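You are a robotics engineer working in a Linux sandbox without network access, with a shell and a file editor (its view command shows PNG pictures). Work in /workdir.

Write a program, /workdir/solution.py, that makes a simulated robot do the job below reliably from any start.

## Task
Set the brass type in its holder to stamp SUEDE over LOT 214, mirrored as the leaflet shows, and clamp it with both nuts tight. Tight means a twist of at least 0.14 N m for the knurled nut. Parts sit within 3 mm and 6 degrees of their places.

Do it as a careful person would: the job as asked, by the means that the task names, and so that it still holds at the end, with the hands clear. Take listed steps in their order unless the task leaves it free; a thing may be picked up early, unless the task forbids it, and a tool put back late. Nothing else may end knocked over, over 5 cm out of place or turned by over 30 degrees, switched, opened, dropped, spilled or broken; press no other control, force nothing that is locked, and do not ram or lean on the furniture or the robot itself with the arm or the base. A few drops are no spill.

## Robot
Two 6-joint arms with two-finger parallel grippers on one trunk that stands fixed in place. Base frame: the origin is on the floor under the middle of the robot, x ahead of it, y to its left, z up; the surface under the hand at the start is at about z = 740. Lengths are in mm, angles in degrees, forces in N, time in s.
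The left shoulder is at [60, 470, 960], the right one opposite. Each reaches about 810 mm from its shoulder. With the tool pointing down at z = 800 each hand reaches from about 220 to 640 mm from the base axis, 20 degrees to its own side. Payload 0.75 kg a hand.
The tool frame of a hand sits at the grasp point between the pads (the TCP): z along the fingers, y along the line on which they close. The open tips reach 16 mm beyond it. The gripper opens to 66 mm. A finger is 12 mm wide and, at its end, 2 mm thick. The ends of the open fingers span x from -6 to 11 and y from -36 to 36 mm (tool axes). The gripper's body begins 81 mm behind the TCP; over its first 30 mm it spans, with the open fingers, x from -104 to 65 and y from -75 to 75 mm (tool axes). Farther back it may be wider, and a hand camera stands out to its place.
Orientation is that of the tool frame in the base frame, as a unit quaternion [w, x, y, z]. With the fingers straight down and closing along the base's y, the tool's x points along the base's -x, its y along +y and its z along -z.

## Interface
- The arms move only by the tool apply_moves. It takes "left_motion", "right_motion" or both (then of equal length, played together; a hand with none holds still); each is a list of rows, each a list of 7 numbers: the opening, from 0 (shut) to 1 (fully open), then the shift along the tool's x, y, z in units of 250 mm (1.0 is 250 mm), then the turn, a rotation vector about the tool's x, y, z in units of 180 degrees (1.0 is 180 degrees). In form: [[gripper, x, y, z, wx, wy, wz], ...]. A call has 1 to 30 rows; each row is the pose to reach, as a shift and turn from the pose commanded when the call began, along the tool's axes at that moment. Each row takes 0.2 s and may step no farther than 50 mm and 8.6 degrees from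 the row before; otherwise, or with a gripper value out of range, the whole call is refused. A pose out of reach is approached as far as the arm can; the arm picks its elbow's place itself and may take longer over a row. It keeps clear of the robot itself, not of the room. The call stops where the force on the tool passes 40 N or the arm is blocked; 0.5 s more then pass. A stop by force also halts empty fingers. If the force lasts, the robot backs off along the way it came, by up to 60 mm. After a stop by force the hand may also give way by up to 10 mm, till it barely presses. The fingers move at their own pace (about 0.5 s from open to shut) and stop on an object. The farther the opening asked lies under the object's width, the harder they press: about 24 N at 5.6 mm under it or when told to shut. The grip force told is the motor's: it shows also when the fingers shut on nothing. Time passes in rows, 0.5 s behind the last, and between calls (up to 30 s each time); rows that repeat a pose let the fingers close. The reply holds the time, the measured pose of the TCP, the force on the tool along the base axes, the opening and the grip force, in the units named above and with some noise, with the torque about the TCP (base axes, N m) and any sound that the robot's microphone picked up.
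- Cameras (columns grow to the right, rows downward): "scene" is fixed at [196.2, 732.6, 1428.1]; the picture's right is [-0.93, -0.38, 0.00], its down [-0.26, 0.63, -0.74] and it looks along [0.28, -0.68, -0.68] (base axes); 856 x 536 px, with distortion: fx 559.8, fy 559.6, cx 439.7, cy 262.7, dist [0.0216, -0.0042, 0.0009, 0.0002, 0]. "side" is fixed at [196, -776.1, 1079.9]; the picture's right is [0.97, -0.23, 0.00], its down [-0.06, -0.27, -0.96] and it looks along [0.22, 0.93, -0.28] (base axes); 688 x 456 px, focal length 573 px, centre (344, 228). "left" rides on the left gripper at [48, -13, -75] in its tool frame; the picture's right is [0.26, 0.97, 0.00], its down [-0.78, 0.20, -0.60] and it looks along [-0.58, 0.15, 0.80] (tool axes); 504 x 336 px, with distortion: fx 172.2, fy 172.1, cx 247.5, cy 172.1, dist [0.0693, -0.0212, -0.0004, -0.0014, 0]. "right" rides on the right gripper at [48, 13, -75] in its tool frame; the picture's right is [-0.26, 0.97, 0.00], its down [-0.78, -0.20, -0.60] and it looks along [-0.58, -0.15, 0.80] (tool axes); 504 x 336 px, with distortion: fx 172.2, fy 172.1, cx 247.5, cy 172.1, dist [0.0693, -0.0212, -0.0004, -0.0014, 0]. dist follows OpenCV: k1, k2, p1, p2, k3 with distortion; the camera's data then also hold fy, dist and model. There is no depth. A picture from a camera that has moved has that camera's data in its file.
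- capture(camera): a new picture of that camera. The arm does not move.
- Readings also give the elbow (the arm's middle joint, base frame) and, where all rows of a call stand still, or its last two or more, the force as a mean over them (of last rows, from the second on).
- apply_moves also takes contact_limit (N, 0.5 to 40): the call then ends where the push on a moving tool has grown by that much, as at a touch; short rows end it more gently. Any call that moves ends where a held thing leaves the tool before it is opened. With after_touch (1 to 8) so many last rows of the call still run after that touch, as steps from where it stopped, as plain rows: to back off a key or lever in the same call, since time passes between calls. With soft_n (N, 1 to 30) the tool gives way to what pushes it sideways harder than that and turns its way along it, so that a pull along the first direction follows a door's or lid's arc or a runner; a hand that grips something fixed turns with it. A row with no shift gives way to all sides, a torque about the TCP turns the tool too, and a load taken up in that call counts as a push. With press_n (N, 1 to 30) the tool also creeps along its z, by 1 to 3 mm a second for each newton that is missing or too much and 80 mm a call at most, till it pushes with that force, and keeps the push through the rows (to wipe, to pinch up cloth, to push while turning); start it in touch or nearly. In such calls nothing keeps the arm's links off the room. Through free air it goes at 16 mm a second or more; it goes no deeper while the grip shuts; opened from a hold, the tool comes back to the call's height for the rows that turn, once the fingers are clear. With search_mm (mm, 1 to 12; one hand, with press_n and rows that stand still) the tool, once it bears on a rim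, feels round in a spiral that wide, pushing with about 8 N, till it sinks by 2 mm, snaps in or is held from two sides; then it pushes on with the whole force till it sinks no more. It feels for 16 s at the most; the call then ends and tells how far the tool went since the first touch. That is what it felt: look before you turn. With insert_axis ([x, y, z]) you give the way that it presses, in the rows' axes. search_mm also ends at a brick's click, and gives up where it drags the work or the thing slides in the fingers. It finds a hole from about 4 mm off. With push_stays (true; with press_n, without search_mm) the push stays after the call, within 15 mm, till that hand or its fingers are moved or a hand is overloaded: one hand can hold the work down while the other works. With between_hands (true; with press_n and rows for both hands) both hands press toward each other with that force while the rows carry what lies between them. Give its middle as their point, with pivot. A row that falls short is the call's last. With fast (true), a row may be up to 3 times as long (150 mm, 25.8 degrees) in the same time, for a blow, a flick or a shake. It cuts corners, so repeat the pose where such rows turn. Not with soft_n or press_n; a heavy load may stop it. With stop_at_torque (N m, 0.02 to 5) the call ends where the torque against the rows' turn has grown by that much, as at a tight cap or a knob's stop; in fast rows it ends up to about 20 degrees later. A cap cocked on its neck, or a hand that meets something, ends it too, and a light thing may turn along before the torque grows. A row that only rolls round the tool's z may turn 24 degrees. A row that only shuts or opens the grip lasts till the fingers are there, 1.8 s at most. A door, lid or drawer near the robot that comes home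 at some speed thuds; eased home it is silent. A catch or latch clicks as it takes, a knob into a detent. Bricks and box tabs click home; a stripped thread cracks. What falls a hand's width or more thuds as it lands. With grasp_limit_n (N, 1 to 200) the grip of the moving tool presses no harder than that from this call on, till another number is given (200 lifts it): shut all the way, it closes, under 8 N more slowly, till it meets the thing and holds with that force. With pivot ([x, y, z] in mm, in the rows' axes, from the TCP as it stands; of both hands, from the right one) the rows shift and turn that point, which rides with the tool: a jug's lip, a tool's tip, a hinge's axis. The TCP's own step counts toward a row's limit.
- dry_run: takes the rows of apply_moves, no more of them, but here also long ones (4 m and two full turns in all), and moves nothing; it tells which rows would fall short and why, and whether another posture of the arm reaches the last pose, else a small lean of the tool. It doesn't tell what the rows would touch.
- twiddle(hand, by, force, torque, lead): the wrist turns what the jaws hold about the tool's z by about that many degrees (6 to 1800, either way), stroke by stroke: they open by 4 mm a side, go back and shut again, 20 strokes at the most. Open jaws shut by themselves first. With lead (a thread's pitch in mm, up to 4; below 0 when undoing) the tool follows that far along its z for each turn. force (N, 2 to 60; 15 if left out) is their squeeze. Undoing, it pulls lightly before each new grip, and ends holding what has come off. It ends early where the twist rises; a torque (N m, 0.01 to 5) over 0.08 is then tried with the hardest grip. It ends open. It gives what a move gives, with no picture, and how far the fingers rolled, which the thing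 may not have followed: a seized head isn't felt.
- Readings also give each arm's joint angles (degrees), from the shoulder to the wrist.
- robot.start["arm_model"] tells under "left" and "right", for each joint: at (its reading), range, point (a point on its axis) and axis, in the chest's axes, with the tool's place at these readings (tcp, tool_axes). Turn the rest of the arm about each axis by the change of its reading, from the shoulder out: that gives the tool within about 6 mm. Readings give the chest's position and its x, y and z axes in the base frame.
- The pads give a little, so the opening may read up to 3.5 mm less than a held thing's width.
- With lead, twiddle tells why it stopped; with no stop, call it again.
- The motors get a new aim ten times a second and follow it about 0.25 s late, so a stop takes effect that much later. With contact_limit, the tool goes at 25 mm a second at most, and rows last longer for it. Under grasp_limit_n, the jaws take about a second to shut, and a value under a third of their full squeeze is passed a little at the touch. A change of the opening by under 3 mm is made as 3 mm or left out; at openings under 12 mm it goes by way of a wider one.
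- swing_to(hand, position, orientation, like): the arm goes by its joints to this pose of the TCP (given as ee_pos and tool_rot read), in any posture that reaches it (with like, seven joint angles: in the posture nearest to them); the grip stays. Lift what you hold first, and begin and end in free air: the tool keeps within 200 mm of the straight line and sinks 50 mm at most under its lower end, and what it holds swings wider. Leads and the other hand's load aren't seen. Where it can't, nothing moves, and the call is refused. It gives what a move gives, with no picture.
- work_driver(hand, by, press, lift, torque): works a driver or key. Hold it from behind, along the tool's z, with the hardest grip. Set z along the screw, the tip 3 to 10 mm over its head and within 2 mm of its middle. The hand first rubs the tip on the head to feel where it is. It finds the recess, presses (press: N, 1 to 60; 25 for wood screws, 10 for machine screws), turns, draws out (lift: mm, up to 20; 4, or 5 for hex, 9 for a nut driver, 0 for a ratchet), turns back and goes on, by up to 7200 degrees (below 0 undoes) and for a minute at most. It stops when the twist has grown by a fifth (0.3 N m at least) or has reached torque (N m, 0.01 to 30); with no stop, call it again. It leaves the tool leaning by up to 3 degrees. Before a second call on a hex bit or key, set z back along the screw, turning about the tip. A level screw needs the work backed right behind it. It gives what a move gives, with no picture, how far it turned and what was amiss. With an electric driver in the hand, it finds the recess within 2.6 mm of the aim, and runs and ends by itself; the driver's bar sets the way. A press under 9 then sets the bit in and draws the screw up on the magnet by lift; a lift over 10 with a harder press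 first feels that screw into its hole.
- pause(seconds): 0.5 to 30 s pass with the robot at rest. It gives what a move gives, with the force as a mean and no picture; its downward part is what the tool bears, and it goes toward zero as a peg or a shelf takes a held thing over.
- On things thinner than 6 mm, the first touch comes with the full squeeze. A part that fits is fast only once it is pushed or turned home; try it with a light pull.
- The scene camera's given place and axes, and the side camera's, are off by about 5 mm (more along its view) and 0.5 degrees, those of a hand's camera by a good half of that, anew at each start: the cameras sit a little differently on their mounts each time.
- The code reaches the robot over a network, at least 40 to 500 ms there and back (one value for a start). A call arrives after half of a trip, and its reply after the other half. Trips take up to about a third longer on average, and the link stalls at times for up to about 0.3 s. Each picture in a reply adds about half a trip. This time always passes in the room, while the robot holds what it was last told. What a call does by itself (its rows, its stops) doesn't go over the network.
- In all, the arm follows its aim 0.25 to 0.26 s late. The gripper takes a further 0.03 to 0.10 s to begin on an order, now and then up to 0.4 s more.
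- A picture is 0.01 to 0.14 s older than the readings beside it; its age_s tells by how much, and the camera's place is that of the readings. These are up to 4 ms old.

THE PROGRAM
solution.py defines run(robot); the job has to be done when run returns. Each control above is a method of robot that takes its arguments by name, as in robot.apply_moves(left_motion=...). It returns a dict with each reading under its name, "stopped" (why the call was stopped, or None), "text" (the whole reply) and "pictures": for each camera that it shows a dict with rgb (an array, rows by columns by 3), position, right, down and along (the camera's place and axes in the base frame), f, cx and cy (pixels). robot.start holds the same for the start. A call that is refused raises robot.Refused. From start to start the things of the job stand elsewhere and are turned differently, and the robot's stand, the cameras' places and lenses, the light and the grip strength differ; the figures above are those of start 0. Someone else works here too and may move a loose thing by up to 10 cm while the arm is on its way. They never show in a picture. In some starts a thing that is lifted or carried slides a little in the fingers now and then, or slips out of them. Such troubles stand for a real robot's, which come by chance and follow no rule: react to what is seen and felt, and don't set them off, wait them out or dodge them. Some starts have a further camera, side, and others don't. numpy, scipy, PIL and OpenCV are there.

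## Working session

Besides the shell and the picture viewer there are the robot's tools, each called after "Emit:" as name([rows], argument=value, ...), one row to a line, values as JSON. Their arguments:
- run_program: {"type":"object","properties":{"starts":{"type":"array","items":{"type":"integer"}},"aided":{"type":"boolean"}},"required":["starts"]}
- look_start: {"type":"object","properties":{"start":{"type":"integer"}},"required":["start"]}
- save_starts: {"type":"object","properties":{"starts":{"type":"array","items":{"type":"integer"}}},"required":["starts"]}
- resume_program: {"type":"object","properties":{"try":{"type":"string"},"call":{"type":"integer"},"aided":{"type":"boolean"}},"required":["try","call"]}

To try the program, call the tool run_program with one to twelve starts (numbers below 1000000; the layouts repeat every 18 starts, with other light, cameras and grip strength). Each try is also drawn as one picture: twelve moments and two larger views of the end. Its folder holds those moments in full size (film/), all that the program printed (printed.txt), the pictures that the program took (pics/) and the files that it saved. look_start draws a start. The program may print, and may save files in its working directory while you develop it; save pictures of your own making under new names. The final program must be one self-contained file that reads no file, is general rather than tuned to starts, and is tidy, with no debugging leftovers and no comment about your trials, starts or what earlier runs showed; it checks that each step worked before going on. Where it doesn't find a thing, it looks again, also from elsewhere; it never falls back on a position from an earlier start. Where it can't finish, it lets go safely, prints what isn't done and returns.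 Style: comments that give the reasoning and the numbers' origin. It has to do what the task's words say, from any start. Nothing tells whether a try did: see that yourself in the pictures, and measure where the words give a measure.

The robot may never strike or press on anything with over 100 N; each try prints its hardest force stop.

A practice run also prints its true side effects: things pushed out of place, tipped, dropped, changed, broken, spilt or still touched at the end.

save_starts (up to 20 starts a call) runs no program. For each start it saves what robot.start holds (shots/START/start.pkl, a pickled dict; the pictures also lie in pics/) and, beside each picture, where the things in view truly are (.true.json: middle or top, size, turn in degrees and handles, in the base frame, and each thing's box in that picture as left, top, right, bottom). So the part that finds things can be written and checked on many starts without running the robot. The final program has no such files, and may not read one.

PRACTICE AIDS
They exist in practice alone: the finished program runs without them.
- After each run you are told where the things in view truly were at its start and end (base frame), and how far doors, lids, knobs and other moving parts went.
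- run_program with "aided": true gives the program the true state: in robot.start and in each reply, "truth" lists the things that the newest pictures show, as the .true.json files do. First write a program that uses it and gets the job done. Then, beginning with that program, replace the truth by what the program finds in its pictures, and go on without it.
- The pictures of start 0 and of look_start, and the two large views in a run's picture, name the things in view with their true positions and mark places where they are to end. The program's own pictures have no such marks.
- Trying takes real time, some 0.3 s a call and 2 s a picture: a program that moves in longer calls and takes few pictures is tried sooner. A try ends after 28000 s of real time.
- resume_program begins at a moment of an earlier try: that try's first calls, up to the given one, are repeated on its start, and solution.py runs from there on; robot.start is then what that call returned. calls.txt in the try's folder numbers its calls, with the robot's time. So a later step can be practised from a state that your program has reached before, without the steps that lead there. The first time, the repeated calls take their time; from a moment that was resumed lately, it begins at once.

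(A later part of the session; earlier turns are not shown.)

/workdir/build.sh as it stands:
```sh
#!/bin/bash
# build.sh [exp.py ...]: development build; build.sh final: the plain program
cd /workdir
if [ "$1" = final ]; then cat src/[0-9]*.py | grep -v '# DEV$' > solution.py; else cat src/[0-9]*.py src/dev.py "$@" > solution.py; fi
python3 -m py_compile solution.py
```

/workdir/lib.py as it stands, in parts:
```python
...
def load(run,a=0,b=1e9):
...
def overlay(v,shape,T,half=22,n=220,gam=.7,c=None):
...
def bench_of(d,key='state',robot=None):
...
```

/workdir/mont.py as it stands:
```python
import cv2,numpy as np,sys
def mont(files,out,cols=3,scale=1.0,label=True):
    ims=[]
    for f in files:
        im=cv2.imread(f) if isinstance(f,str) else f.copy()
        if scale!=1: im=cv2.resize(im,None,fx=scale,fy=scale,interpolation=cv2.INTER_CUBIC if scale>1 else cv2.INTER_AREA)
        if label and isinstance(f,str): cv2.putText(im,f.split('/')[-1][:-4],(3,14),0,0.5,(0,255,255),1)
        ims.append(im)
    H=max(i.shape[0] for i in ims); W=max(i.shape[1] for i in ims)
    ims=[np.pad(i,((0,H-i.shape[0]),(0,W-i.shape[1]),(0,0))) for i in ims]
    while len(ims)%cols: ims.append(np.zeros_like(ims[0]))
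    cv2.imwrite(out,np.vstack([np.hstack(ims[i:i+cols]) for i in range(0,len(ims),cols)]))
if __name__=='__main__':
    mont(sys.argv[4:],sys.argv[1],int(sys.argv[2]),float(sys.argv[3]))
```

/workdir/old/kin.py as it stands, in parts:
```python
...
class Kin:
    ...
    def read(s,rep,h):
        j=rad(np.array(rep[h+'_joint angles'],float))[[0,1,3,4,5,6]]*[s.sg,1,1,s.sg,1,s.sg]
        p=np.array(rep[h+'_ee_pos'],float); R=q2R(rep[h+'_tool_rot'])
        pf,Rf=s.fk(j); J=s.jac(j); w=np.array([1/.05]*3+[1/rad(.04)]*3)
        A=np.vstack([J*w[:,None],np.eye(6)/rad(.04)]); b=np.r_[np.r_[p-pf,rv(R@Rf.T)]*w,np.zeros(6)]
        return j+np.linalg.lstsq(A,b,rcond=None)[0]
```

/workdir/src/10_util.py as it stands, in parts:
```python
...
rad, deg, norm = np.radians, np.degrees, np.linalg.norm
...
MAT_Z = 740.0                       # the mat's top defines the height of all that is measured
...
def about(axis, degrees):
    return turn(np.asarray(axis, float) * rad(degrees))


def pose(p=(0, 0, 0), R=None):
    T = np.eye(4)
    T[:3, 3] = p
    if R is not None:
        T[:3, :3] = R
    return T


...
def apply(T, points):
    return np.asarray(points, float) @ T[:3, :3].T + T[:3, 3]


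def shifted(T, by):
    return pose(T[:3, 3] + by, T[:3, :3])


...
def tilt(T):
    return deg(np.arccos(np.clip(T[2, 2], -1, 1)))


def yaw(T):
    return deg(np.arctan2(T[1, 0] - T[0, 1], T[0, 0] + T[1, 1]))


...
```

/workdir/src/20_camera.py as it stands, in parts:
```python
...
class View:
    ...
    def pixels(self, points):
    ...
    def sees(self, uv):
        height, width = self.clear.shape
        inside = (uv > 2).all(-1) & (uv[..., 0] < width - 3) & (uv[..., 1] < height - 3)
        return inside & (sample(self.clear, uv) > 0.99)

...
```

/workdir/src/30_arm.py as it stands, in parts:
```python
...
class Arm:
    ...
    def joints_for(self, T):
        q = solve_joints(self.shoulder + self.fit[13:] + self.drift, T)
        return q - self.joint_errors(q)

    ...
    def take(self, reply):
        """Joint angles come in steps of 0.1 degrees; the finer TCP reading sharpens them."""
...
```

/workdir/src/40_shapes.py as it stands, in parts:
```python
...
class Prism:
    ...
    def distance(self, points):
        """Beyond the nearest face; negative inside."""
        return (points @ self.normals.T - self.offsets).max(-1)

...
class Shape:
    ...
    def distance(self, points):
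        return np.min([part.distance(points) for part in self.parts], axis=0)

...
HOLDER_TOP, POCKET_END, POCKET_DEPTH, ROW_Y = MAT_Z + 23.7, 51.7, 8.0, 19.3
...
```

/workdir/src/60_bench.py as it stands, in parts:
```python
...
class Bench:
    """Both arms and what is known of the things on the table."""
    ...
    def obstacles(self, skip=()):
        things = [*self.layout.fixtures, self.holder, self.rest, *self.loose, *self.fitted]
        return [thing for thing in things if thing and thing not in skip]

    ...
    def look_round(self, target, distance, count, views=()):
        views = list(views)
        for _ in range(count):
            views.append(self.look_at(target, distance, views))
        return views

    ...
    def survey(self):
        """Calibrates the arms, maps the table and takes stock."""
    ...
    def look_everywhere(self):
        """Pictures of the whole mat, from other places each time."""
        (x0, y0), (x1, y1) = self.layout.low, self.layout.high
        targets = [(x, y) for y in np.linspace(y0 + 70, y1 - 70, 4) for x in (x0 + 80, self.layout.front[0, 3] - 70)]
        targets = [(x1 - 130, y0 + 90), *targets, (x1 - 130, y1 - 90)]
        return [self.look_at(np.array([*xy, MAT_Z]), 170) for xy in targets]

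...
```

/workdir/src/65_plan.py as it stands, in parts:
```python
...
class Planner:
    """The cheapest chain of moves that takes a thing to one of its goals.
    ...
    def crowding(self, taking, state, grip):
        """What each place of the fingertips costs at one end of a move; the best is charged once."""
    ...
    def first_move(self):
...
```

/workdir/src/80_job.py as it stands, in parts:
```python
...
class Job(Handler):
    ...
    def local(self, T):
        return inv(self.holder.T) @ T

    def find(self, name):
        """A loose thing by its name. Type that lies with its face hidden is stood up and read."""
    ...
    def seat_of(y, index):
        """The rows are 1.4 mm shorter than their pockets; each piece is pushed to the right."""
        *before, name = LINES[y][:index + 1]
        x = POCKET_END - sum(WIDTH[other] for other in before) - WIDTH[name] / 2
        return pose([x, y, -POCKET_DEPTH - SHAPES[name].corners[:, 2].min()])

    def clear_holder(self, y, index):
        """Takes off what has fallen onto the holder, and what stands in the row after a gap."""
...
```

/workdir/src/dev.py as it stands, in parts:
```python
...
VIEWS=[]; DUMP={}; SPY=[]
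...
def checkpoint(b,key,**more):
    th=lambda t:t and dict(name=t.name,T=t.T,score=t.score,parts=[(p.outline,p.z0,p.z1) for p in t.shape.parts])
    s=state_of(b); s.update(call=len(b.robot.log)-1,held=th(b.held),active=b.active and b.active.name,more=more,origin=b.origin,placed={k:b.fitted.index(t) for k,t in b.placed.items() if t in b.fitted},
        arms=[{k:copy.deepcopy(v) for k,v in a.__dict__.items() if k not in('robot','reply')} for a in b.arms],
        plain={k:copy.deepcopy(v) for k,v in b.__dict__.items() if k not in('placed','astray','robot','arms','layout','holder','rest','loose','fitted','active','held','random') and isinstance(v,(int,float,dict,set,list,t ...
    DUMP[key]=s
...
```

```bash
cd /workdir
python3 summ.py 039 | cut -c1-190
```

```text
== 039_start0 [1742 4129s] 
    spacer | [394 990s] TROUBLE no spacer was found
    spacer | [470 1196s] TROUBLE no spacer was found
    spacer | [549 1398s] TROUBLE no spacer was found
    spacer | [628 1588s] TROUBLE no spacer was found
    spacer | [725 1835s] TROUBLE the spacer is not where it was expected
   [884 2200s]   bar [ 82.8   -0.7    3.26 -81.19  -0.46   2.75] 0.53 true[ 0.25 -0.56 -0.36] yaw -0 tilt 0/0
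   sts [0.06 0.05 0.03 0.07 0.11 0.19 0.16 0.15 0.21 0.23 0.24 0.25] 19.6
   tightening the se | [1126 2721s] TROUBLE no nut was found
   tightening the se | [1202 2911s] TROUBLE no nut was found
   tightening the se | [1324 3190s] TROUBLE the right arm does not get to its place
   tightening the se | [1448 3487s] TROUBLE no nut was found
   tightening the se | [1526 3684s] TROUBLE no nut was found
   ists [0.07 0.1 0.07 0.04 0.02 0.04 0.15 0.19 0.19 0.23 0.25 0.29] 19.6
   min scores: load 0.33 holder 0.56 nut 0.49 | grasps 22 overs 31 strokes 14
== 039_start2 [748 1628s] 
    E | [150 371s] TROUBLE the type is not where it was expected
   [422 1022s]   bar [ 81.67  -0.05   3.02 -82.33  -0.45   2.98] 0.56 true[-0.13 -0.52 -0.57] yaw 0 tilt 0/0
   [593 1323s] twists [ 0. 0. 0. -0.02 0.13 0.27 0.34] 19.4
   wists [0.06 0.12 0.02 0.1 0.11 0.03 0.16 0.14 0.2 0.22 0.25 0.24] 19.4
   min scores: load 0.47 holder 0.55 nut 0.40 | grasps 19 overs 17 strokes 14
== 039_start5 [418 967s] Not done: setting the type, laying on the bar, tightening the first nut, tightening the second nut (no way was found to move the spacer).
    U | [161 401s] TROUBLE the left arm was stopped: stopped in row 7 (left hand): the force on the tool passed its limit at 40 N (the readings are from after the stop); the comm
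    E | [312 744s] TROUBLE the left arm was stopped: stopped in row 6 (left hand): the force on the tool passed its limit at 40 N (the readings are from after the stop); the comm
    spacer | [401 930s] TROUBLE no way was found to move the spacer
    spacer | [403 934s] TROUBLE no way was found to move the spacer
    spacer | [405 938s] TROUBLE no way was found to move the spacer
    spacer | [407 942s] TROUBLE no way was found to move the spacer
    spacer | [409 946s] TROUBLE no way was found to move the spacer
    spacer | [411 950s] TROUBLE no way was found to move the spacer
    spacer | [413 955s] TROUBLE no way was found to move the spacer
    spacer | [415 958s] TROUBLE no way was found to move the spacer
   min scores: load 0.42 holder 0.58 nut - | grasps 14 overs 12 strokes 0
== 039_start17 [716 1610s] Not done: setting the type, laying on the bar, tightening the first nut, tightening the second nut (no clear way for the arm).
    U | [192 457s] TROUBLE the left arm does not get to its place
    4 | [559 1281s] TROUBLE no clear way for the arm
    4 | [580 1327s] TROUBLE no clear way for the arm
    4 | [601 1370s] TROUBLE no clear way for the arm
    4 | [621 1410s] TROUBLE no clear way for the arm
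    4 | [642 1454s] TROUBLE no clear way for the arm
    4 | [664 1503s] TROUBLE no clear way for the arm
    4 | [686 1550s] TROUBLE no clear way for the arm
    4 | [708 1595s] TROUBLE no clear way for the arm
   min scores: load 0.46 holder 0.56 nut - | grasps 26 overs 12 strokes 0
```

```bash
cd /workdir && cat calls.py | head -20; awk -F'[][ ]' '($2>=150 && $2<=175)||($2>=300 && $2<=325)' runs/039_start5/say.txt | cut -c1-200; python3 - <<'E'
import pickle,numpy as np
np.set_printoptions(precision=1,suppress=True,linewidth=200)
d=pickle.load(open('runs/039_start5/log.pkl','rb'))
for c in (157,158,159,160,161,309,310,311,312):
    n,kw,r=d['log'][c]
    if n=='apply_moves':
        m=np.array(kw['left_motion']); print(c,len(m),r['left_ee_pos'],r['left_wrist_force'],r['left_joint angles'],r['left_finger_gap'])
        if c in (161,312): print(np.c_[m[:,1:4]*250,m[:,4:]*180]); print(r['stopped'])
E
```

```text
# calls.py run a b [pic.png]: readings of calls a..b, and their pictures
exec(open('/workdir/lib.py').read())
a,b=int(sys.argv[2]),int(sys.argv[3]); d,V=load(sys.argv[1],a,b)
for i,(n,kw,rep) in enumerate(d['log']):
    if a<=i<=b and n!='capture':
        h=kw.get('hand') or ('left' if 'left_motion' in kw else 'right')
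        print(i,n[:5],h[0],len(kw.get(h+'_motion',[])),rep['time_s'],rep[h+'_ee_pos'],'F',rep[h+'_wrist_force'],rep[h+'_finger_gap'],(rep['stopped'] or '')[:150])
vs=[v for v in V if a<=v.call<=b][:6]; print([v.call for v in vs])
if vs:
    s=1 if len(vs)<3 else .66
    ims=[cv2.resize(bgr(255*(np.clip(v.rgb,0,255)/255)**.8),None,fx=s,fy=s,interpolation=cv2.INTER_AREA) for v in vs]
    while len(ims)>3 and len(ims)%3: ims.append(0*ims[0])
    cv2.imwrite('o.png',np.vstack([np.hstack(ims[i:i+3]) for i in range(0,len(ims),3)]))
[151 380s]   grasp U left lean 23 width 16.0 gap 15.2 final True [-0.35  0.57  0.21]
[154 386s]   load U [-0.11 -0.29  0.07] [-0.08 -0.02  0.05] [0.59 0.43 0.38] gap 15.2 true[ 0.6   0.54 -0.21] yaw -0 tilt 0/0
[154 386s]   holder [0.2  0.05] 0.04 0.66 [True]
[156 389s]   load U [-0.04  0.09  0.11] [-0.27 -0.04  0.02] [0.59 0.45 0.4 ] gap 15.2 true[0.22 0.35 0.52] yaw -1 tilt 0/0
[156 389s]   holder [-0.03 -0.04] -0.03 0.61 [True]
[160 398s]   over [-9.66  0.21  9.17] down [-9.46 -0.55  1.45] trim [ 0.34 -0.92  0.24]
[161 401s] TROUBLE the left arm was stopped: stopped in row 7 (left hand): the force on the tool passed its limit at 40 N (the readings are from after the stop); the commanded pose is now the measured
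[175 427s] PIECE U
[301 720s]   load E [-0.55 -0.21 -0.08] [-0.09  0.01 -0.07] [0.64 0.26 0.38] gap 15.2 true[ 1.14  0.39 -0.02] yaw -1 tilt 0/0
[301 720s]   holder [0.01 0.01] 0.01 0.64 [True]
[303 724s]   load E [ 0.01 -0.01 -0.08] [ 0.01 -0.03 -0.06] [0.68 0.28 0.42] gap 15.2 true[ 0.59 -0.39  0.28] yaw -0 tilt 0/0
[303 724s]   holder [-0.1  -0.04] -0.05 0.61 [True]
[309 737s]   over [ 0.18 -0.52 10.13] down [0.61 1.02 7.31] trim [-1.17 -0.01  0.03]
[312 744s] TROUBLE the left arm was stopped: stopped in row 6 (left hand): the force on the tool passed its limit at 40 N (the readings are from after the stop); the commanded pose is now the measured
157 8 [506.5, 7.6, 785.3] [-22.8, 20.2, 1.2] [42.5, 63.3, 0.0, 39.9, 13.2, 61.1, 127.4] 15.2
158 8 [508.4, 5.8, 787.0] [-22.8, 19.9, 2.5] [42.4, 63.6, 0.0, 39.0, 13.4, 61.4, 127.2] 15.2
159 8 [507.7, 5.5, 785.4] [-23.5, 20.4, 2.1] [42.5, 63.8, 0.0, 38.9, 13.2, 61.4, 127.7] 15.2
160 5 [506.9, 5.3, 777.6] [-12.4, 11.9, 3.0] [42.5, 64.6, 0.0, 38.9, 13.5, 60.9, 127.2] 15.2
161 7 [508.2, -4.7, 776.7] [-5.5, 5.1, -0.1] [43.1, 68.8, 0.0, 30.4, 13.0, 65.2, 129.4] 15.2
[[ 3.8  0.7 -1.2  0.1  0.1 -0.1]
 [ 5.3  0.3 -0.1  0.1  0.1 -0.2]
 [ 6.9 -0.1  0.9  0.2  0.2 -0.2]
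 [ 8.5 -0.6  2.   0.2  0.2 -0.3]
 [10.1 -1.   3.1  0.3  0.2 -0.3]
 [11.7 -1.4  4.1  0.4  0.2 -0.4]
 [13.2 -1.9  5.2  0.4  0.2 -0.4]]
stopped in row 7 (left hand): the force on the tool passed its limit at 40 N (the readings are from after the stop); the commanded pose is now the measured one
309 6 [509.6, 55.4, 785.2] [-25.0, 22.8, 7.9] [40.6, 58.6, 0.0, 48.0, 7.2, 63.1, 127.3] 15.2
310 8 [508.6, 55.9, 787.8] [-19.7, 18.4, 2.1] [40.5, 57.9, 0.0, 48.8, 7.6, 62.8, 126.9] 15.2
311 8 [509.5, 56.2, 788.1] [-20.2, 18.6, 0.8] [40.5, 58.0, 0.0, 48.6, 7.3, 62.8, 127.2] 15.2
312 6 [509.8, 55.4, 785.7] [8.5, -7.2, 4.7] [40.5, 58.6, 0.0, 47.9, 7.4, 63.1, 127.2] 15.2
[[-0.2 -0.4 -0.5  0.2  0.3 -0.1]
 [ 0.2 -0.2  1.3  0.2  0.3 -0.1]
 [ 0.7  0.1  3.1  0.1  0.3 -0.1]
 [ 1.1  0.3  4.8  0.1  0.3 -0. ]
 [ 1.4  0.6  6.6  0.   0.3 -0. ]
 [ 1.8  0.8  8.3 -0.   0.3  0. ]]
stopped in row 6 (left hand): the force on the tool passed its limit at 40 N (the readings are from after the stop); the commanded pose is now the measured one
```

```bash
cd /workdir && grep -h -E 'slid|seated' runs/039_start5/say.txt runs/039_start17/say.txt | grep -v TROUBLE | sed 's/  */ /g' | cut -c1-70 | paste - - | head -24; awk -F'[][ ]' '($2>=165 && $2<=200)||($2>=520 && $2<=580)' runs/039_start17/say.txt | cut -c1-170; grep -E 'grasp|PIECE' runs/039_start17/say.txt | awk '{print $3,$4,$5,$7,$13}' | tr '\n' ';'
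```

```text
[139 351s] slid [-3.26 0.24 3.93]	[140 353s] slid [-3.5 0.14 3.73]
[143 357s] seated S [-4.04 0.07 -0.2 ] 0.7 -0.0 0.73 0.95 1	[188 456s] slid [ 0.83 0.77 -0.02]
[191 459s] seated U [1.06 0.87 0.68] 1.9 0.1 0.61 0.92 1	[211 507s] slid [0.99 0.74 0.19]
[214 510s] seated E [1.03 0.79 0.73] 2.0 0.6 0.66 0.95 1	[244 580s] slid [0.68 0.34 0.48]
[247 584s] seated D [0.47 0.67 0.78] 1.9 0.6 0.67 0.94 1	[340 799s] slid [0.56 0.78 0.39]
[343 802s] seated E [0.16 0.7 0.61] 1.7 0.6 0.68 0.95 1	[360 842s] slid [-0.02 -0.59 3.63]
[361 843s] slid [-0.16 -0.67 3.48]	[364 848s] seated L [-0.14 0.36 0.31] 4.7 -0.5 0.72 0.95 1
[380 891s] slid [ 0.22 -0.29 0.38]	[383 894s] seated O [ 0.15 -0.22 0.63] 0.8 -0.4 0.68 0.94 1
[398 927s] slid [ 0.05 -0.32 0.59]	[401 930s] seated T [ 0.07 -0.92 0.31] 1.2 1.0 0.62 0.96 1
[176 422s] slid [-1.05 0.3 1.95]	[177 423s] slid [-0.73 0.18 1.83]
[180 427s] seated S [ 0.27 0.01 -0.43] 1.6 1.0 0.68 0.95 1	[232 552s] slid [-0.39 0.98 0.05]
[235 555s] seated U [0.6 0.31 0.53] 1.0 -0.0 0.75 0.97 1	[251 586s] slid [0.23 0.85 0.83]
[254 589s] seated E [ 0.49 -0.37 0.49] 2.8 -0.3 0.63 0.96 1	[271 624s] slid [0.31 0.56 0.59]
[274 627s] seated D [ 0.32 -0.75 0.99] 2.3 -0.0 0.7 0.96 1	[309 718s] slid [-0.04 1.15 1.34]
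[312 721s] seated E [-0.62 -0.6 0.81] 2.8 -0.3 0.68 0.96 1	[343 796s] slid [-2.24 -0.21 0.77]
[346 799s] seated L [-2.15 -0.62 0.19] 0.1 0.1 0.61 0.95 1	[363 838s] slid [-2.85 -0.04 0.34]
[366 841s] seated O [-2.82 0.14 0.5 ] 3.6 0.8 0.74 0.92 1	[397 920s] slid [-2.17 -0.15 1.44]
[400 923s] seated T [-1.74 -1.05 0.32] 1.8 -0.1 0.7 0.97 1	[482 1115s] slid [-1.21 -0.35 0.35]
[485 1118s] seated spacer [-1.52 -0.44 -0.01] 0.6 -0.1 0.72 False 1	[515 1188s] slid [-2.47 -0.01 0.71]
[518 1190s] seated 2 [-2.24 -0.36 0.64] 1.2 -1.9 0.76 0.97 1	[532 1220s] slid [-2.6 -0.56 0.64]
[535 1224s] seated 1 [-2.12 0.23 0.34] 3.0 -2.2 0.7 0.87 1	
[167 404s]   grasp S left lean 7 width 20.0 gap 18.7 final True [ 0.22 -0.7  -0.34]
[170 411s]   load S [ 0.59 -0.15  0.12] [-0.19 -0.1   0.03] [0.58 0.27 0.3 ] gap 18.7 true[ 1.43 -0.66  0.27] yaw -0 tilt 1/1
[170 411s]   holder [0.48 0.01] 0.03 0.73 [True]
[172 414s]   load S [ 0.05 -0.05  0.02] [-0.06 -0.06  0.02] [0.62 0.38 0.31] gap 18.7 true[ 0.98 -0.95  1.62] yaw -0 tilt 0/1
[172 414s]   holder [ 0.03 -0.11] -0.02 0.68 [True]
[175 420s]   over [-5.41  0.04  9.87] down [-4.85 -0.21  2.28] trim [-0.29 -0.04  0.97]
[176 422s]   slid [-1.05  0.3   1.95]
[177 423s]   slid [-0.73  0.18  1.83]
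[180 427s]   holder [0.   0.05] 0.01 0.7 [True]
[180 427s]   seated S [ 0.27  0.01 -0.43] 1.6 1.0 0.68 0.95 1
[180 427s] PIECE U
[182 433s]   confirm U [ 0.12 -0.06 -0.  ] 0.91 True true[ 6.12  4.19 -3.01] yaw 4 tilt 0/33
[185 440s]   grasp U left lean 15 width 16.0 gap 15.1 final True [ 0.64 -0.63  0.88]
[189 452s]   load U [ 0.19 -0.17 -0.01] [ 0.19 -0.03 -0.06] [0.47 0.27 0.38] gap 15.1 true[ 0.93 -6.75 -2.8 ] yaw -0 tilt 1/33
[189 452s]   holder [ 0.09 -0.06] 0.02 0.78 [True]
[191 455s]   load U [ 0.02 -0.03 -0.01] [ 0.2  -0.04 -0.04] [0.51 0.29 0.41] gap 15.1 true[ 1.21 -6.13 -2.73] yaw -0 tilt 1/33
[191 455s]   holder [ 0.   -0.05] 0.06 0.76 [True]
[192 457s] TROUBLE the left arm does not get to its place
[520 1197s]   confirm 1 [-0.39  0.05  0.  ] 0.96 True true[0.4  0.46 0.  ] yaw -0 tilt 0/0
[523 1204s]   grasp 1 left lean 25 width 16.0 gap 14.8 final True [-0.54  0.28  0.33]
[526 1209s]   load 1 [1.12 0.01 0.04] [-0.08 -0.   -0.03] [0.48 0.38 0.35] gap 14.8 true[ 0.55  0.76 -1.91] yaw -0 tilt 0/1
[526 1209s]   holder [ 0.   -0.28] 0.11 0.66 [True]
[528 1212s]   load 1 [-1.84 -0.02 -1.46] [-0.12 -0.02  0.14] [0.46 0.4  0.65] gap 14.8 true[ 0.66 -0.46  0.36] yaw -0 tilt 0/1
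[528 1212s]   holder [-0.03 -0.05] 0.03 0.56 [True]
[531 1218s]   over [-8.22  0.1  10.07] down [-8.26 -0.55  0.86] trim [ 0.71 -0.03  0.09]
[532 1220s]   slid [-2.6  -0.56  0.64]
[535 1224s]   holder [-0.09  0.15] 0.05 0.63 [True]
[535 1224s]   seated 1 [-2.12  0.23  0.34] 3.0 -2.2 0.7 0.87 1
[535 1224s] PIECE 4
[538 1234s]   confirm 4 [ 0.2  -0.2  -0.01] 0.9 True true[ 0.79  0.33 -0.06] yaw -1 tilt 0/0
[543 1245s]   grasp 4 right lean 0 width 16.0 gap 15.1 final False [-0.32  1.2   0.73]
[546 1251s]   load 4 [-1.18 -0.02 -0.06] [ 0.03 -0.08 -0.  ] [0.58 0.2  0.18] gap 15.1 true[ 0.27 -0.13 -0.1 ] yaw 0 tilt 0/0
[551 1259s]   confirm 4 [-0.54 -1.22  0.  ] 0.95 True true[ 0.53 -0.38  0.  ] yaw -1 tilt 0/0
[554 1270s]   confirm 4 [ 0.02 -0.01 -0.  ] 0.96 True true[ 0.54 -0.39  0.  ] yaw 0 tilt 0/0
[558 1279s]   grasp 4 left lean 15 width 16.0 gap 15.1 final True [ 0.51 -0.66  0.68]
[559 1281s] TROUBLE no clear way for the arm
[573 1310s] PIECE 4
[576 1318s]   confirm 4 [ 0.04 -0.02  0.  ] 0.97 True true[ 0.81  0.12 -0.04] yaw -0 tilt 0/0
[579 1325s]   grasp 4 left lean 15 width 16.0 gap 15.1 final True [ 0.83 -0.48 -0.19]
[580 1327s] TROUBLE no clear way for the arm
PIECE S   ;grasp S right 7 False;grasp S left 7 True;PIECE U   ;grasp U left 15 True;PIECE U   ;grasp U left 13 True;PIECE E   ;grasp E left 0 True;PIECE D   ;grasp D left 7 True;PIECE E   ;grasp E right 8 False;grasp E left 7 True;PIECE L   ;grasp L right 25 False;grasp L left 0 True;PIECE O   ;grasp O left 7 True;PIECE T   ;grasp T right 8 False;grasp T left 7 True;PIECE spacer   ;grasp spacer left 8 True;PIECE 2   ;grasp 2 left 22 False;grasp 2 left 15 True;PIECE 1   ;grasp 1 left 25 True;PIECE 4   ;grasp 4 right 0 False;grasp 4 left 15 True;PIECE 4   ;grasp 4 left 15 True;PIECE 4   ;grasp 4 left 15 True;PIECE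 4   ;grasp 4 left 15 True;PIECE 4   ;grasp 4 left 15 True;PIECE 4   ;grasp 4 left 15 True;PIECE 4   ;grasp 4 left 15 True;PIECE 4   ;grasp 4 left 15 True;
```

```bash
cd /workdir && python3 - <<'E'
exec(open('/workdir/lib.py').read())
d,V=load('039_start0',0,0); off=d['dump']['off']
for k in ('setting the type','piece8','tightening the second nut'):
    s=d['dump'][k]; print(k,s['call'],[(t['name'],(t['T'][:3,3]-off).round().tolist(),round(tilt(t['T'])),round(float(t['score']),2)) for t in s['loose'] if t['name'] in('nut','spacer','type')])
th=d['log'][0][2]['truth']; th=th['things'] if isinstance(th,dict) else th
print([(t['name'],t['centre'],t['tilt']) for t in th if 'nut' in t['name'] or 'spacer' in t['name']])
E
awk -F'[][ ]' '($2>=630 && $2<=760)||($2>=1280 && $2<=1330)||($2>=1530 && $2<=1620)' runs/039_start0/say.txt | cut -c1-170
```

```text
setting the type 130 [('nut', [467.0, 412.0, 750.0], 52, 0.49), ('nut', [481.0, 309.0, 751.0], 90, 0.36)]
piece8 741 [('nut', [467.0, 412.0, 750.0], 52, 0.49), ('spacer', [303.0, 139.0, 750.0], 104, 0.44)]
tightening the second nut 1049 []
[('spacer block', [484.0, 307.0, 750.0], 104), ('knurled nut', [467.0, 413.0, 751.0], 50), ('knurled nut', [388.0, -304.0, 744.0], 0)]
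[630 1591s] PIECE spacer
[707 1795s]   confirm spacer [-0.12  0.02 -0.01] 0.4 True true[0.21 3.49 1.56] yaw -19 tilt 61/104
[710 1803s]   grasp spacer left lean 20 width 9.0 gap 8.1 final False [-0.47 -0.56  1.12]
[713 1809s]   load spacer [-0.54 -0.44 -0.02] [-0.05  0.01 -0.06] [0.37 0.26 0.27] gap 8.1 true[-1.05  1.29  1.67] yaw 0 tilt 22/141
[718 1818s]   confirm spacer [0.59 8.3  0.  ] 0.61 True true[-0.48 -3.97  0.  ] yaw -4 tilt 0/104
[720 1824s]   confirm spacer [-0.15  2.62  0.  ] 0.34 True true[-0.63 -1.35  0.  ] yaw -11 tilt 0/104
[722 1827s]   confirm spacer [-0.15 -0.6  -0.  ] 0.33 True true[-0.78 -1.95  0.  ] yaw -11 tilt 0/104
[725 1835s]   grasp spacer left lean 0 width 16.0 gap 18.9 final True [-1.22 -0.58  0.21]
[725 1835s] TROUBLE the spacer is not where it was expected
[741 1871s] PIECE spacer
[743 1877s]   confirm spacer [ 0.47 -0.21  0.02] 0.79 True true[ 0.   -0.9  -0.04] yaw 0 tilt 103/104
[747 1887s]   grasp spacer left lean 28 width 9.0 gap 8.1 final False [ 0.73  0.66 -0.08]
[750 1895s]   load spacer [ 0.46 -0.15  0.  ] [-0.05  0.05 -0.08] [0.39 0.31 0.24] gap 8.1 true[ 0.06 -0.59  0.04] yaw 0 tilt 38/39
[755 1904s]   confirm spacer [0.28 1.2  0.01] 0.54 True true[-0.04 -0.35  0.01] yaw 1 tilt 0/0
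[757 1911s]   confirm spacer [-0.44 -0.3   0.  ] 0.66 True true[-0.48 -0.65  0.01] yaw -0 tilt 0/0
[760 1918s]   grasp spacer left lean 0 width 16.0 gap 15.2 final True [ 0.17  0.25 -0.44]
[1282 3094s]   over [-0.49 -0.43  4.32] down [-0.39 -0.12  4.13]
[1295 3124s]   over [-0.25  0.45  4.82] down [-0.37  1.    4.33]
[1297 3128s]   over [-0.61  0.26  4.62] down [-0.47  1.29  3.24]
[1299 3131s]   load nut [ 1.06 -0.01  0.1 ] [-0.01  0.02 -0.  ] [0.39 0.16 0.1 ] gap 19.2 true[-0.    2.05  3.18] yaw -42 tilt 0/1
[1299 3131s]   holder [0.11 0.06] -0.09 0.84 [True]
[1310 3157s]   over [0.11 0.07 5.92] down [0.69 1.36 6.04]
[1324 3190s] TROUBLE the right arm does not get to its place
[1559 3758s]   confirm nut [-0.09 -0.11 -0.  ] 0.67 True true[-0.71 -0.44  0.46] yaw -83 tilt 0/0
[1562 3766s]   grasp nut right lean 7 width 22.0 gap 19.6 final True [-0.79  1.44  0.42]
[1565 3774s]   load nut [0.06 0.07 0.1 ] [-0.02  0.01 -0.  ] [0.52 0.16 0.1 ] gap 19.6 true[ 0.17 -0.65 -0.67] yaw 89 tilt 0/1
[1565 3774s]   holder [0.13 0.05] 0.01 0.82 [True]
[1567 3778s]   load nut [-0.14 -0.06  0.09] [-0.03  0.02 -0.01] [0.52 0.18 0.11] gap 19.6 true[-0.37 -0.95 -1.05] yaw 88 tilt 0/1
[1567 3778s]   holder [-0.06 -0.05] -0.02 0.84 [True]
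[1574 3794s]   over [0.11 0.35 3.17] down [0.17 0.18 2.07]
[1581 3810s]   over [0.94 0.35 3.75] down [1.14 0.49 2.08]
[1590 3831s]   over [-0.76  0.41  4.48] down [-0.55  0.42  1.26]
[1592 3833s]   load nut [-0.15 -0.05  0.07] [-0.02  0.01  0.  ] [0.51 0.15 0.11] gap 19.6 true[-0.29 -0.7  -1.32] yaw 87 tilt 0/1
[1592 3833s]   holder [0.05 0.02] -0.02 0.84 [True]
[1597 3845s]   over [-0.13 -0.47  3.32] down [-1.31 -0.79 -1.1 ]
[1602 3860s]   holder [-0.38  0.39] 0.11 0.74 [True]
[1604 3863s]   holder [-0.36  0.03] -0.03 0.74 [True]
[1604 3863s]   nut [-81.86  -0.26  14.9 ] 0.62 true[-0.19 -0.72 -1.35] yaw -32 tilt 0/0
[1608 3876s]   stroke right lean 0 320 gap 19.6 [ 0.47  0.41 12.4 ]
[1616 3889s]   holder [ 0.15 -0.12] 0.06 0.73 [True]
[1616 3889s]   nut [-81.99  -0.17  14.15] 0.62 true[-0.17 -0.8  -1.1 ] yaw -73 tilt 0/0
```

```bash
cd /workdir && awk -F'[][ ]' '($2>=118 && $2<=143)||($2>=344 && $2<=364)' runs/039_start5/say.txt | grep -v holder | cut -c1-170; awk -F'[][ ]' '($2>=1204 && $2<=1283)' runs/039_start0/say.txt | cut -c1-170; cat > m46.py <<'E'
exec(open('/workdir/lib.py').read())
def job_of(run,key):
    d,V=load(run,0,0); s=d['dump'][key]; b=bench_of(d,key)
    for a,st in zip(b.arms,s['arms']): a.__dict__.update(st)
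    b.placed={k:b.fitted[i] for k,i in s['placed'].items()}; b.active={a.name:a for a in b.arms}.get(s['active']); return d,b
if __name__=='__main__':
    d,b=job_of('039_start5','piece8'); t=b.find('spacer'); seat=b.seat_of(-ROW_Y,3)
    goals=[b.holder.T@shifted(seat,-5*X)@pose(R=about(Z,h)) for h in (0,180)]
    P=Planner(b,t,goals)
    for st in (1,2):
        for g in np.flatnonzero(np.isfinite(P.put[st])):
            arm,fr,w=P.grips[g]; T=P.states[st]@fr; c=P.put[st,g]
            cr=P.crowding(False,st,g)
            if st==1: print(arm.name,w,'dir',b.local(T)[:3,2].round(2),round(c,1),cr.min().round(1),deg(arm.joints_for(T@pose([-3,0,-13]))).round())
E
python3 m46.py
```

```text
[124 314s] STEP setting the type
[124 314s] PIECE S
[126 319s]   confirm S [ 0.04 -0.18  0.  ] 0.96 True true[ 0.84 -0.13 -0.04] yaw -0 tilt 0/0
[129 327s]   grasp S right lean 15 width 20.0 gap 18.9 final True [-1.2   0.36  0.28]
[133 340s]   load S [1.04 0.33 0.09] [ 0.38  0.16 -0.35] [0.57 0.29 0.34] gap 18.5 true[1.4  0.12 3.09] yaw -0 tilt 1/2
[135 343s]   load S [-0.2  -0.07  0.11] [ 0.22 -0.09 -0.12] [0.68 0.35 0.35] gap 18.5 true[1.45 0.49 2.57] yaw -0 tilt 0/3
[138 349s]   over [-6.04  0.58 10.54] down [-6.28  0.48  4.03] trim [-0.6   0.37 -1.43]
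[139 351s]   slid [-3.26  0.24  3.93]
[140 353s]   slid [-3.5   0.14  3.73]
[143 357s]   seated S [-4.04  0.07 -0.2 ] 0.7 -0.0 0.73 0.95 1
[143 357s] PIECE U
[346 811s]   confirm L [ 0.25  0.01 -0.01] 0.97 True true[ 0.71  0.14 -0.07] yaw 0 tilt 0/0
[352 825s]   grasp L right lean 15 width 15.0 gap 14.1 final True [0.16 0.54 0.64]
[355 832s]   load L [1.01 0.29 0.03] [0.06 0.   0.01] [0.6  0.44 0.48] gap 14.1 true[ 0.7  -0.2   2.65] yaw -1 tilt 1/1
[357 835s]   load L [0.82 0.1  0.06] [-0.07 -0.11  0.  ] [0.64 0.4  0.41] gap 14.1 true[ 1.93 -0.    2.54] yaw -0 tilt 0/1
[359 840s]   over [-5.96 -0.83 10.42] down [-5.93 -0.37  3.48] trim [0. 0. 0.]
[360 842s]   slid [-0.02 -0.59  3.63]
[361 843s]   slid [-0.16 -0.67  3.48]
[364 848s]   seated L [-0.14  0.36  0.31] 4.7 -0.5 0.72 0.95 1
[364 848s] PIECE O
[1235 2986s]   confirm nut [-0.31  0.82 -0.  ] 0.53 True true[-0.55  0.48  0.46] yaw -36 tilt 0/0
[1238 2993s]   grasp nut right lean 7 width 22.0 gap 19.6 final True [ 0.66 -0.51  0.87]
[1242 3004s]   load nut [-0.11  0.27  0.08] [-0.    0.03 -0.  ] [0.42 0.14 0.17] gap 19.6 true[0.18 1.23 2.  ] yaw -39 tilt 0/0
[1242 3004s]   holder [ 0.9  -0.44] -0.07 0.81 [True]
[1244 3007s]   load nut [-0.39 -0.02  0.04] [-0.01  0.02 -0.01] [0.33 0.15 0.09] gap 19.6 true[-0.07  0.96  1.64] yaw -39 tilt 0/0
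[1244 3007s]   holder [0.03 0.01] -0.01 0.84 [True]
[1253 3028s]   over [-0.36  0.28  4.8 ] down [0.74 2.73 4.94]
[1259 3042s]   over [ 0.45 -0.36  4.72] down [-1.21  0.72  1.83]
[1272 3072s]   over [-1.04 -0.02  4.61] down [-1.03  0.5   4.13]
[1274 3074s]   load nut [1.06 0.39 0.12] [-0.01 -0.   -0.  ] [0.37 0.16 0.1 ] gap 19.2 true[0.04 1.01 3.93] yaw -41 tilt 0/1
[1274 3074s]   holder [0.11 0.09] -0.0 0.84 [True]
[1282 3094s]   over [-0.49 -0.43  4.32] down [-0.39 -0.12  4.13]
left 16.0 dir [ 0.79  0.   -0.61] 3.1 1.2 [-37.  52.  80. -72.  40. 111.]
left 16.0 dir [ 0.71  0.   -0.71] 2.3 0.5 [-38.  51.  77. -57.  38.  96.]
left 16.0 dir [ 0.61  0.   -0.79] 1.6 0.5 [-40.  51.  72. -41.  39.  80.]
left 16.0 dir [ 0.5   0.   -0.87] 1.0 0.4 [-42.  52.  67. -27.  44.  66.]
left 16.0 dir [ 0.38 -0.   -0.92] 0.6 0.4 [-44.  54.  60. -15.  51.  55.]
left 16.0 dir [ 0.26 -0.   -0.97] 0.3 0.3 [-46.  58.  50.  -7.  60.  47.]
left 16.0 dir [ 0.13 -0.   -0.99] 0.8 0.2 [-48.  64.  37.  -0.  72.  42.]
left 16.0 dir [ 0.13 -0.   -0.99] 0.6 0.2 [ -48.   63.   40.   -0.   70. -137.]
left 16.0 dir [ 0.26 -0.   -0.97] 0.3 0.3 [ -46.   57.   52.   -7.   59. -132.]
left 16.0 dir [ 0.38 -0.   -0.92] 0.6 0.4 [ -44.   54.   61.  -16.   50. -124.]
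left 16.0 dir [ 0.5   0.   -0.87] 1.0 0.4 [ -42.   52.   68.  -27.   43. -113.]
left 16.0 dir [ 0.61  0.   -0.79] 1.6 0.5 [-40.  51.  74. -42.  39. -98.]
left 16.0 dir [ 0.71  0.   -0.71] 3.0 inf [-38.  51.  78. -58.  38. -83.]
left 9.0 dir [ 0.    0.13 -0.99] 0.7 inf [-52.  64.  38.  11.  72. 126.]
left 9.0 dir [ 0.    0.26 -0.97] 0.4 inf [-54.  59.  49.  18.  62. 120.]
left 9.0 dir [ 0.    0.38 -0.92] 0.6 inf [-56.  56.  57.  27.  54. 112.]
left 9.0 dir [ 0.    0.5  -0.87] 1.0 inf [-58.  54.  64.  38.  49. 102.]
left 9.0 dir [ 0.    0.61 -0.79] 1.5 inf [-60.  53.  68.  51.  46.  90.]
left 9.0 dir [ 0.    0.71 -0.71] 2.9 inf [-62.  54.  72.  64.  45.  77.]
left 9.0 dir [ 0.    0.79 -0.61] 3.0 inf [ -64.   54.   74.   75.   47. -113.]
left 9.0 dir [ 0.    0.71 -0.71] 2.2 inf [ -62.   53.   71.   63.   45. -101.]
left 9.0 dir [ 0.    0.61 -0.79] 1.5 inf [-60.  53.  68.  50.  46. -89.]
left 9.0 dir [ 0.    0.5  -0.87] 1.0 inf [-58.  54.  62.  38.  49. -77.]
left 9.0 dir [ 0.    0.38 -0.92] 0.6 inf [-56.  56.  56.  27.  55. -67.]
left 9.0 dir [ 0.    0.26 -0.97] 0.5 inf [-53.  60.  47.  18.  63. -59.]
left 9.0 dir [ 0.    0.13 -0.99] 0.9 inf [-51.  65.  35.  11.  74. -54.]
right 16.0 dir [-0.38 -0.   -0.92] 1.0 1.8 [ 44.  62.  44.  21.  59. 125.]
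right 16.0 dir [-0.5  -0.   -0.87] 1.1 inf [ 42.  58.  54.  31.  50. 115.]
right 16.0 dir [-0.61 -0.   -0.79] 1.6 inf [ 40.  56.  61.  44.  44. 103.]
right 16.0 dir [-0.71 -0.   -0.71] 2.9 inf [39. 56. 66. 59. 41. 88.]
right 16.0 dir [-0.79 -0.   -0.61] 3.1 inf [  37.   56.   69.   73.   41. -106.]
right 16.0 dir [-0.71 -0.   -0.71] 2.2 inf [ 39.  56.  65.  58.  41. -91.]
right 16.0 dir [-0.61 -0.   -0.79] 1.6 inf [ 41.  57.  60.  43.  44. -76.]
right 16.0 dir [-0.5  -0.   -0.87] 1.1 inf [ 42.  59.  52.  30.  51. -64.]
right 16.0 dir [-0.38 -0.   -0.92] 1.1 1.2 [ 44.  63.  42.  21.  60. -54.]
right 9.0 dir [ 0.    0.38 -0.92] 1.3 inf [  56.   65.   37.  -18.   65. -120.]
right 9.0 dir [ 0.    0.5  -0.87] 1.4 inf [  58.   62.   47.  -27.   57. -111.]
right 9.0 dir [ 0.    0.61 -0.79] 1.8 inf [  60.   60.   53.  -39.   53. -101.]
right 9.0 dir [ 0.    0.71 -0.71] 3.1 inf [ 61.  60.  58. -51.  50. -90.]
right 9.0 dir [ 0.    0.79 -0.61] 3.3 inf [ 63.  60.  60. -62.  51. 100.]
right 9.0 dir [ 0.    0.71 -0.71] 2.5 inf [ 61.  60.  57. -50.  51.  89.]
right 9.0 dir [ 0.    0.61 -0.79] 1.8 inf [ 59.  60.  52. -38.  53.  78.]
right 9.0 dir [ 0.    0.5  -0.87] 1.5 inf [ 57.  62.  45. -27.  58.  68.]
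right 9.0 dir [ 0.    0.38 -0.92] 1.5 inf [ 55.  67.  34. -18.  67.  59.]
```

```bash
cd /workdir
cat > m47.py <<'E'
exec(open('/workdir/m46.py').read().split('if __name__')[0])
d,b=job_of('039_start0','setting the type'); off=d['dump']['off']; d,V=load('039_start0',0,130)
rows=[]
for c in ((388,-304,744),(484,307,750),(467,413,751)):
    c=np.array(c)+off
    vs=sorted([v for v in V if v.sees(v.pixels([c]))[0]],key=lambda v:norm(v.eye-c))[:5]; print([(v.call,int(norm(v.eye-c))) for v in vs])
    ims=[overlay(v,None,pose(c),35,190) for v in vs]; rows.append(np.hstack(ims+[0*ims[0]]*(5-len(ims))))
cv2.imwrite('o.png',np.vstack(rows))
print(b.layout.low-off[:2],b.layout.high-off[:2])
d,b=job_of('039_start5','piece8'); t=b.find('spacer'); print(t.at,tilt(t.T),yaw(t.T),[(o.name,round(o.distance(t.corners).min(),1)) for o in b.obstacles([t]) if o.distance(t.corners).min()<30])
seat=b.seat_of(-ROW_Y,3); goals=[b.holder.T@shifted(seat,-5*X)@pose(R=about(Z,h)) for h in (0,180)]
P=Planner(b,t,goals)
try: P.first_move()
except Trouble: print(len(P.checked),np.isfinite(P.take[0]).sum())
E
python3 m47.py
```

```text
[(60, 134), (55, 142), (119, 149), (62, 155), (80, 155)]
[(65, 132), (71, 143), (67, 149), (69, 153), (98, 164)]
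[(109, 124), (48, 140), (50, 141), (98, 143), (102, 147)]
[ 260.73 -298.6 ] [730.73 437.4 ]
[ 639.34 -245.17  753.52] 153.12325197396802 60.76957894730513 [('leaflet', np.float64(-9.8)), ('1', np.float64(26.5))]
54 10
```

View /workdir/o.png

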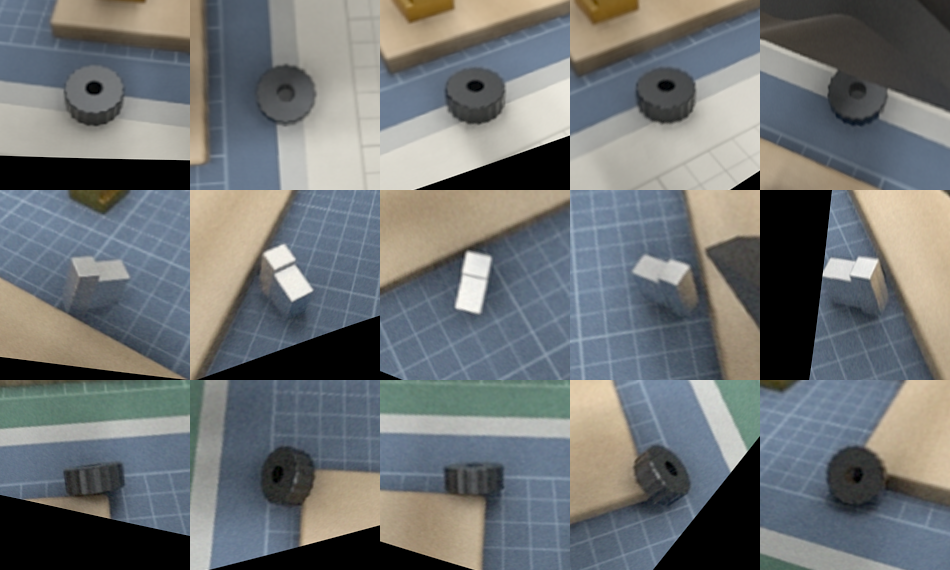

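```bash
cd /workdir && cat > exp22.py <<'E'
def main(spy):
    b=Job(spy); stock=Bench.take_stock; Bench.take_stock=lambda *a:None
    b.survey(); DUMP['n0']=len(VIEWS); checkpoint(b,'state')
    b.look_everywhere(); DUMP['n1']=len(VIEWS)
    seen={}
    for l in spy.log:
        th=l[2].get('truth') or []; th=th['things'] if isinstance(th,dict) else th
        for t in th: seen[t['name'],tuple(np.round(np.array(t['centre'])/4))]=t
    th=DUMP['truth']=list(seen.values())
    h=[t for t in th if 'holder' in t['name']][0]
    off=DUMP['off']=(apply(b.holder.T,[0,-3.1,0])-h['centre'])*[1,1,0]
    DUMP['close']=[]
    for t in th:
        if 'nut' in t['name'] or 'spacer' in t['name'] or t['tilt']>5:
            n=len(VIEWS); b.look_round(np.array([*(t['centre']+off)[:2],MAT_Z+14]),110,4); DUMP['close'].append((t,n))
E
./build.sh exp22.py
```

```text
(no output)
```

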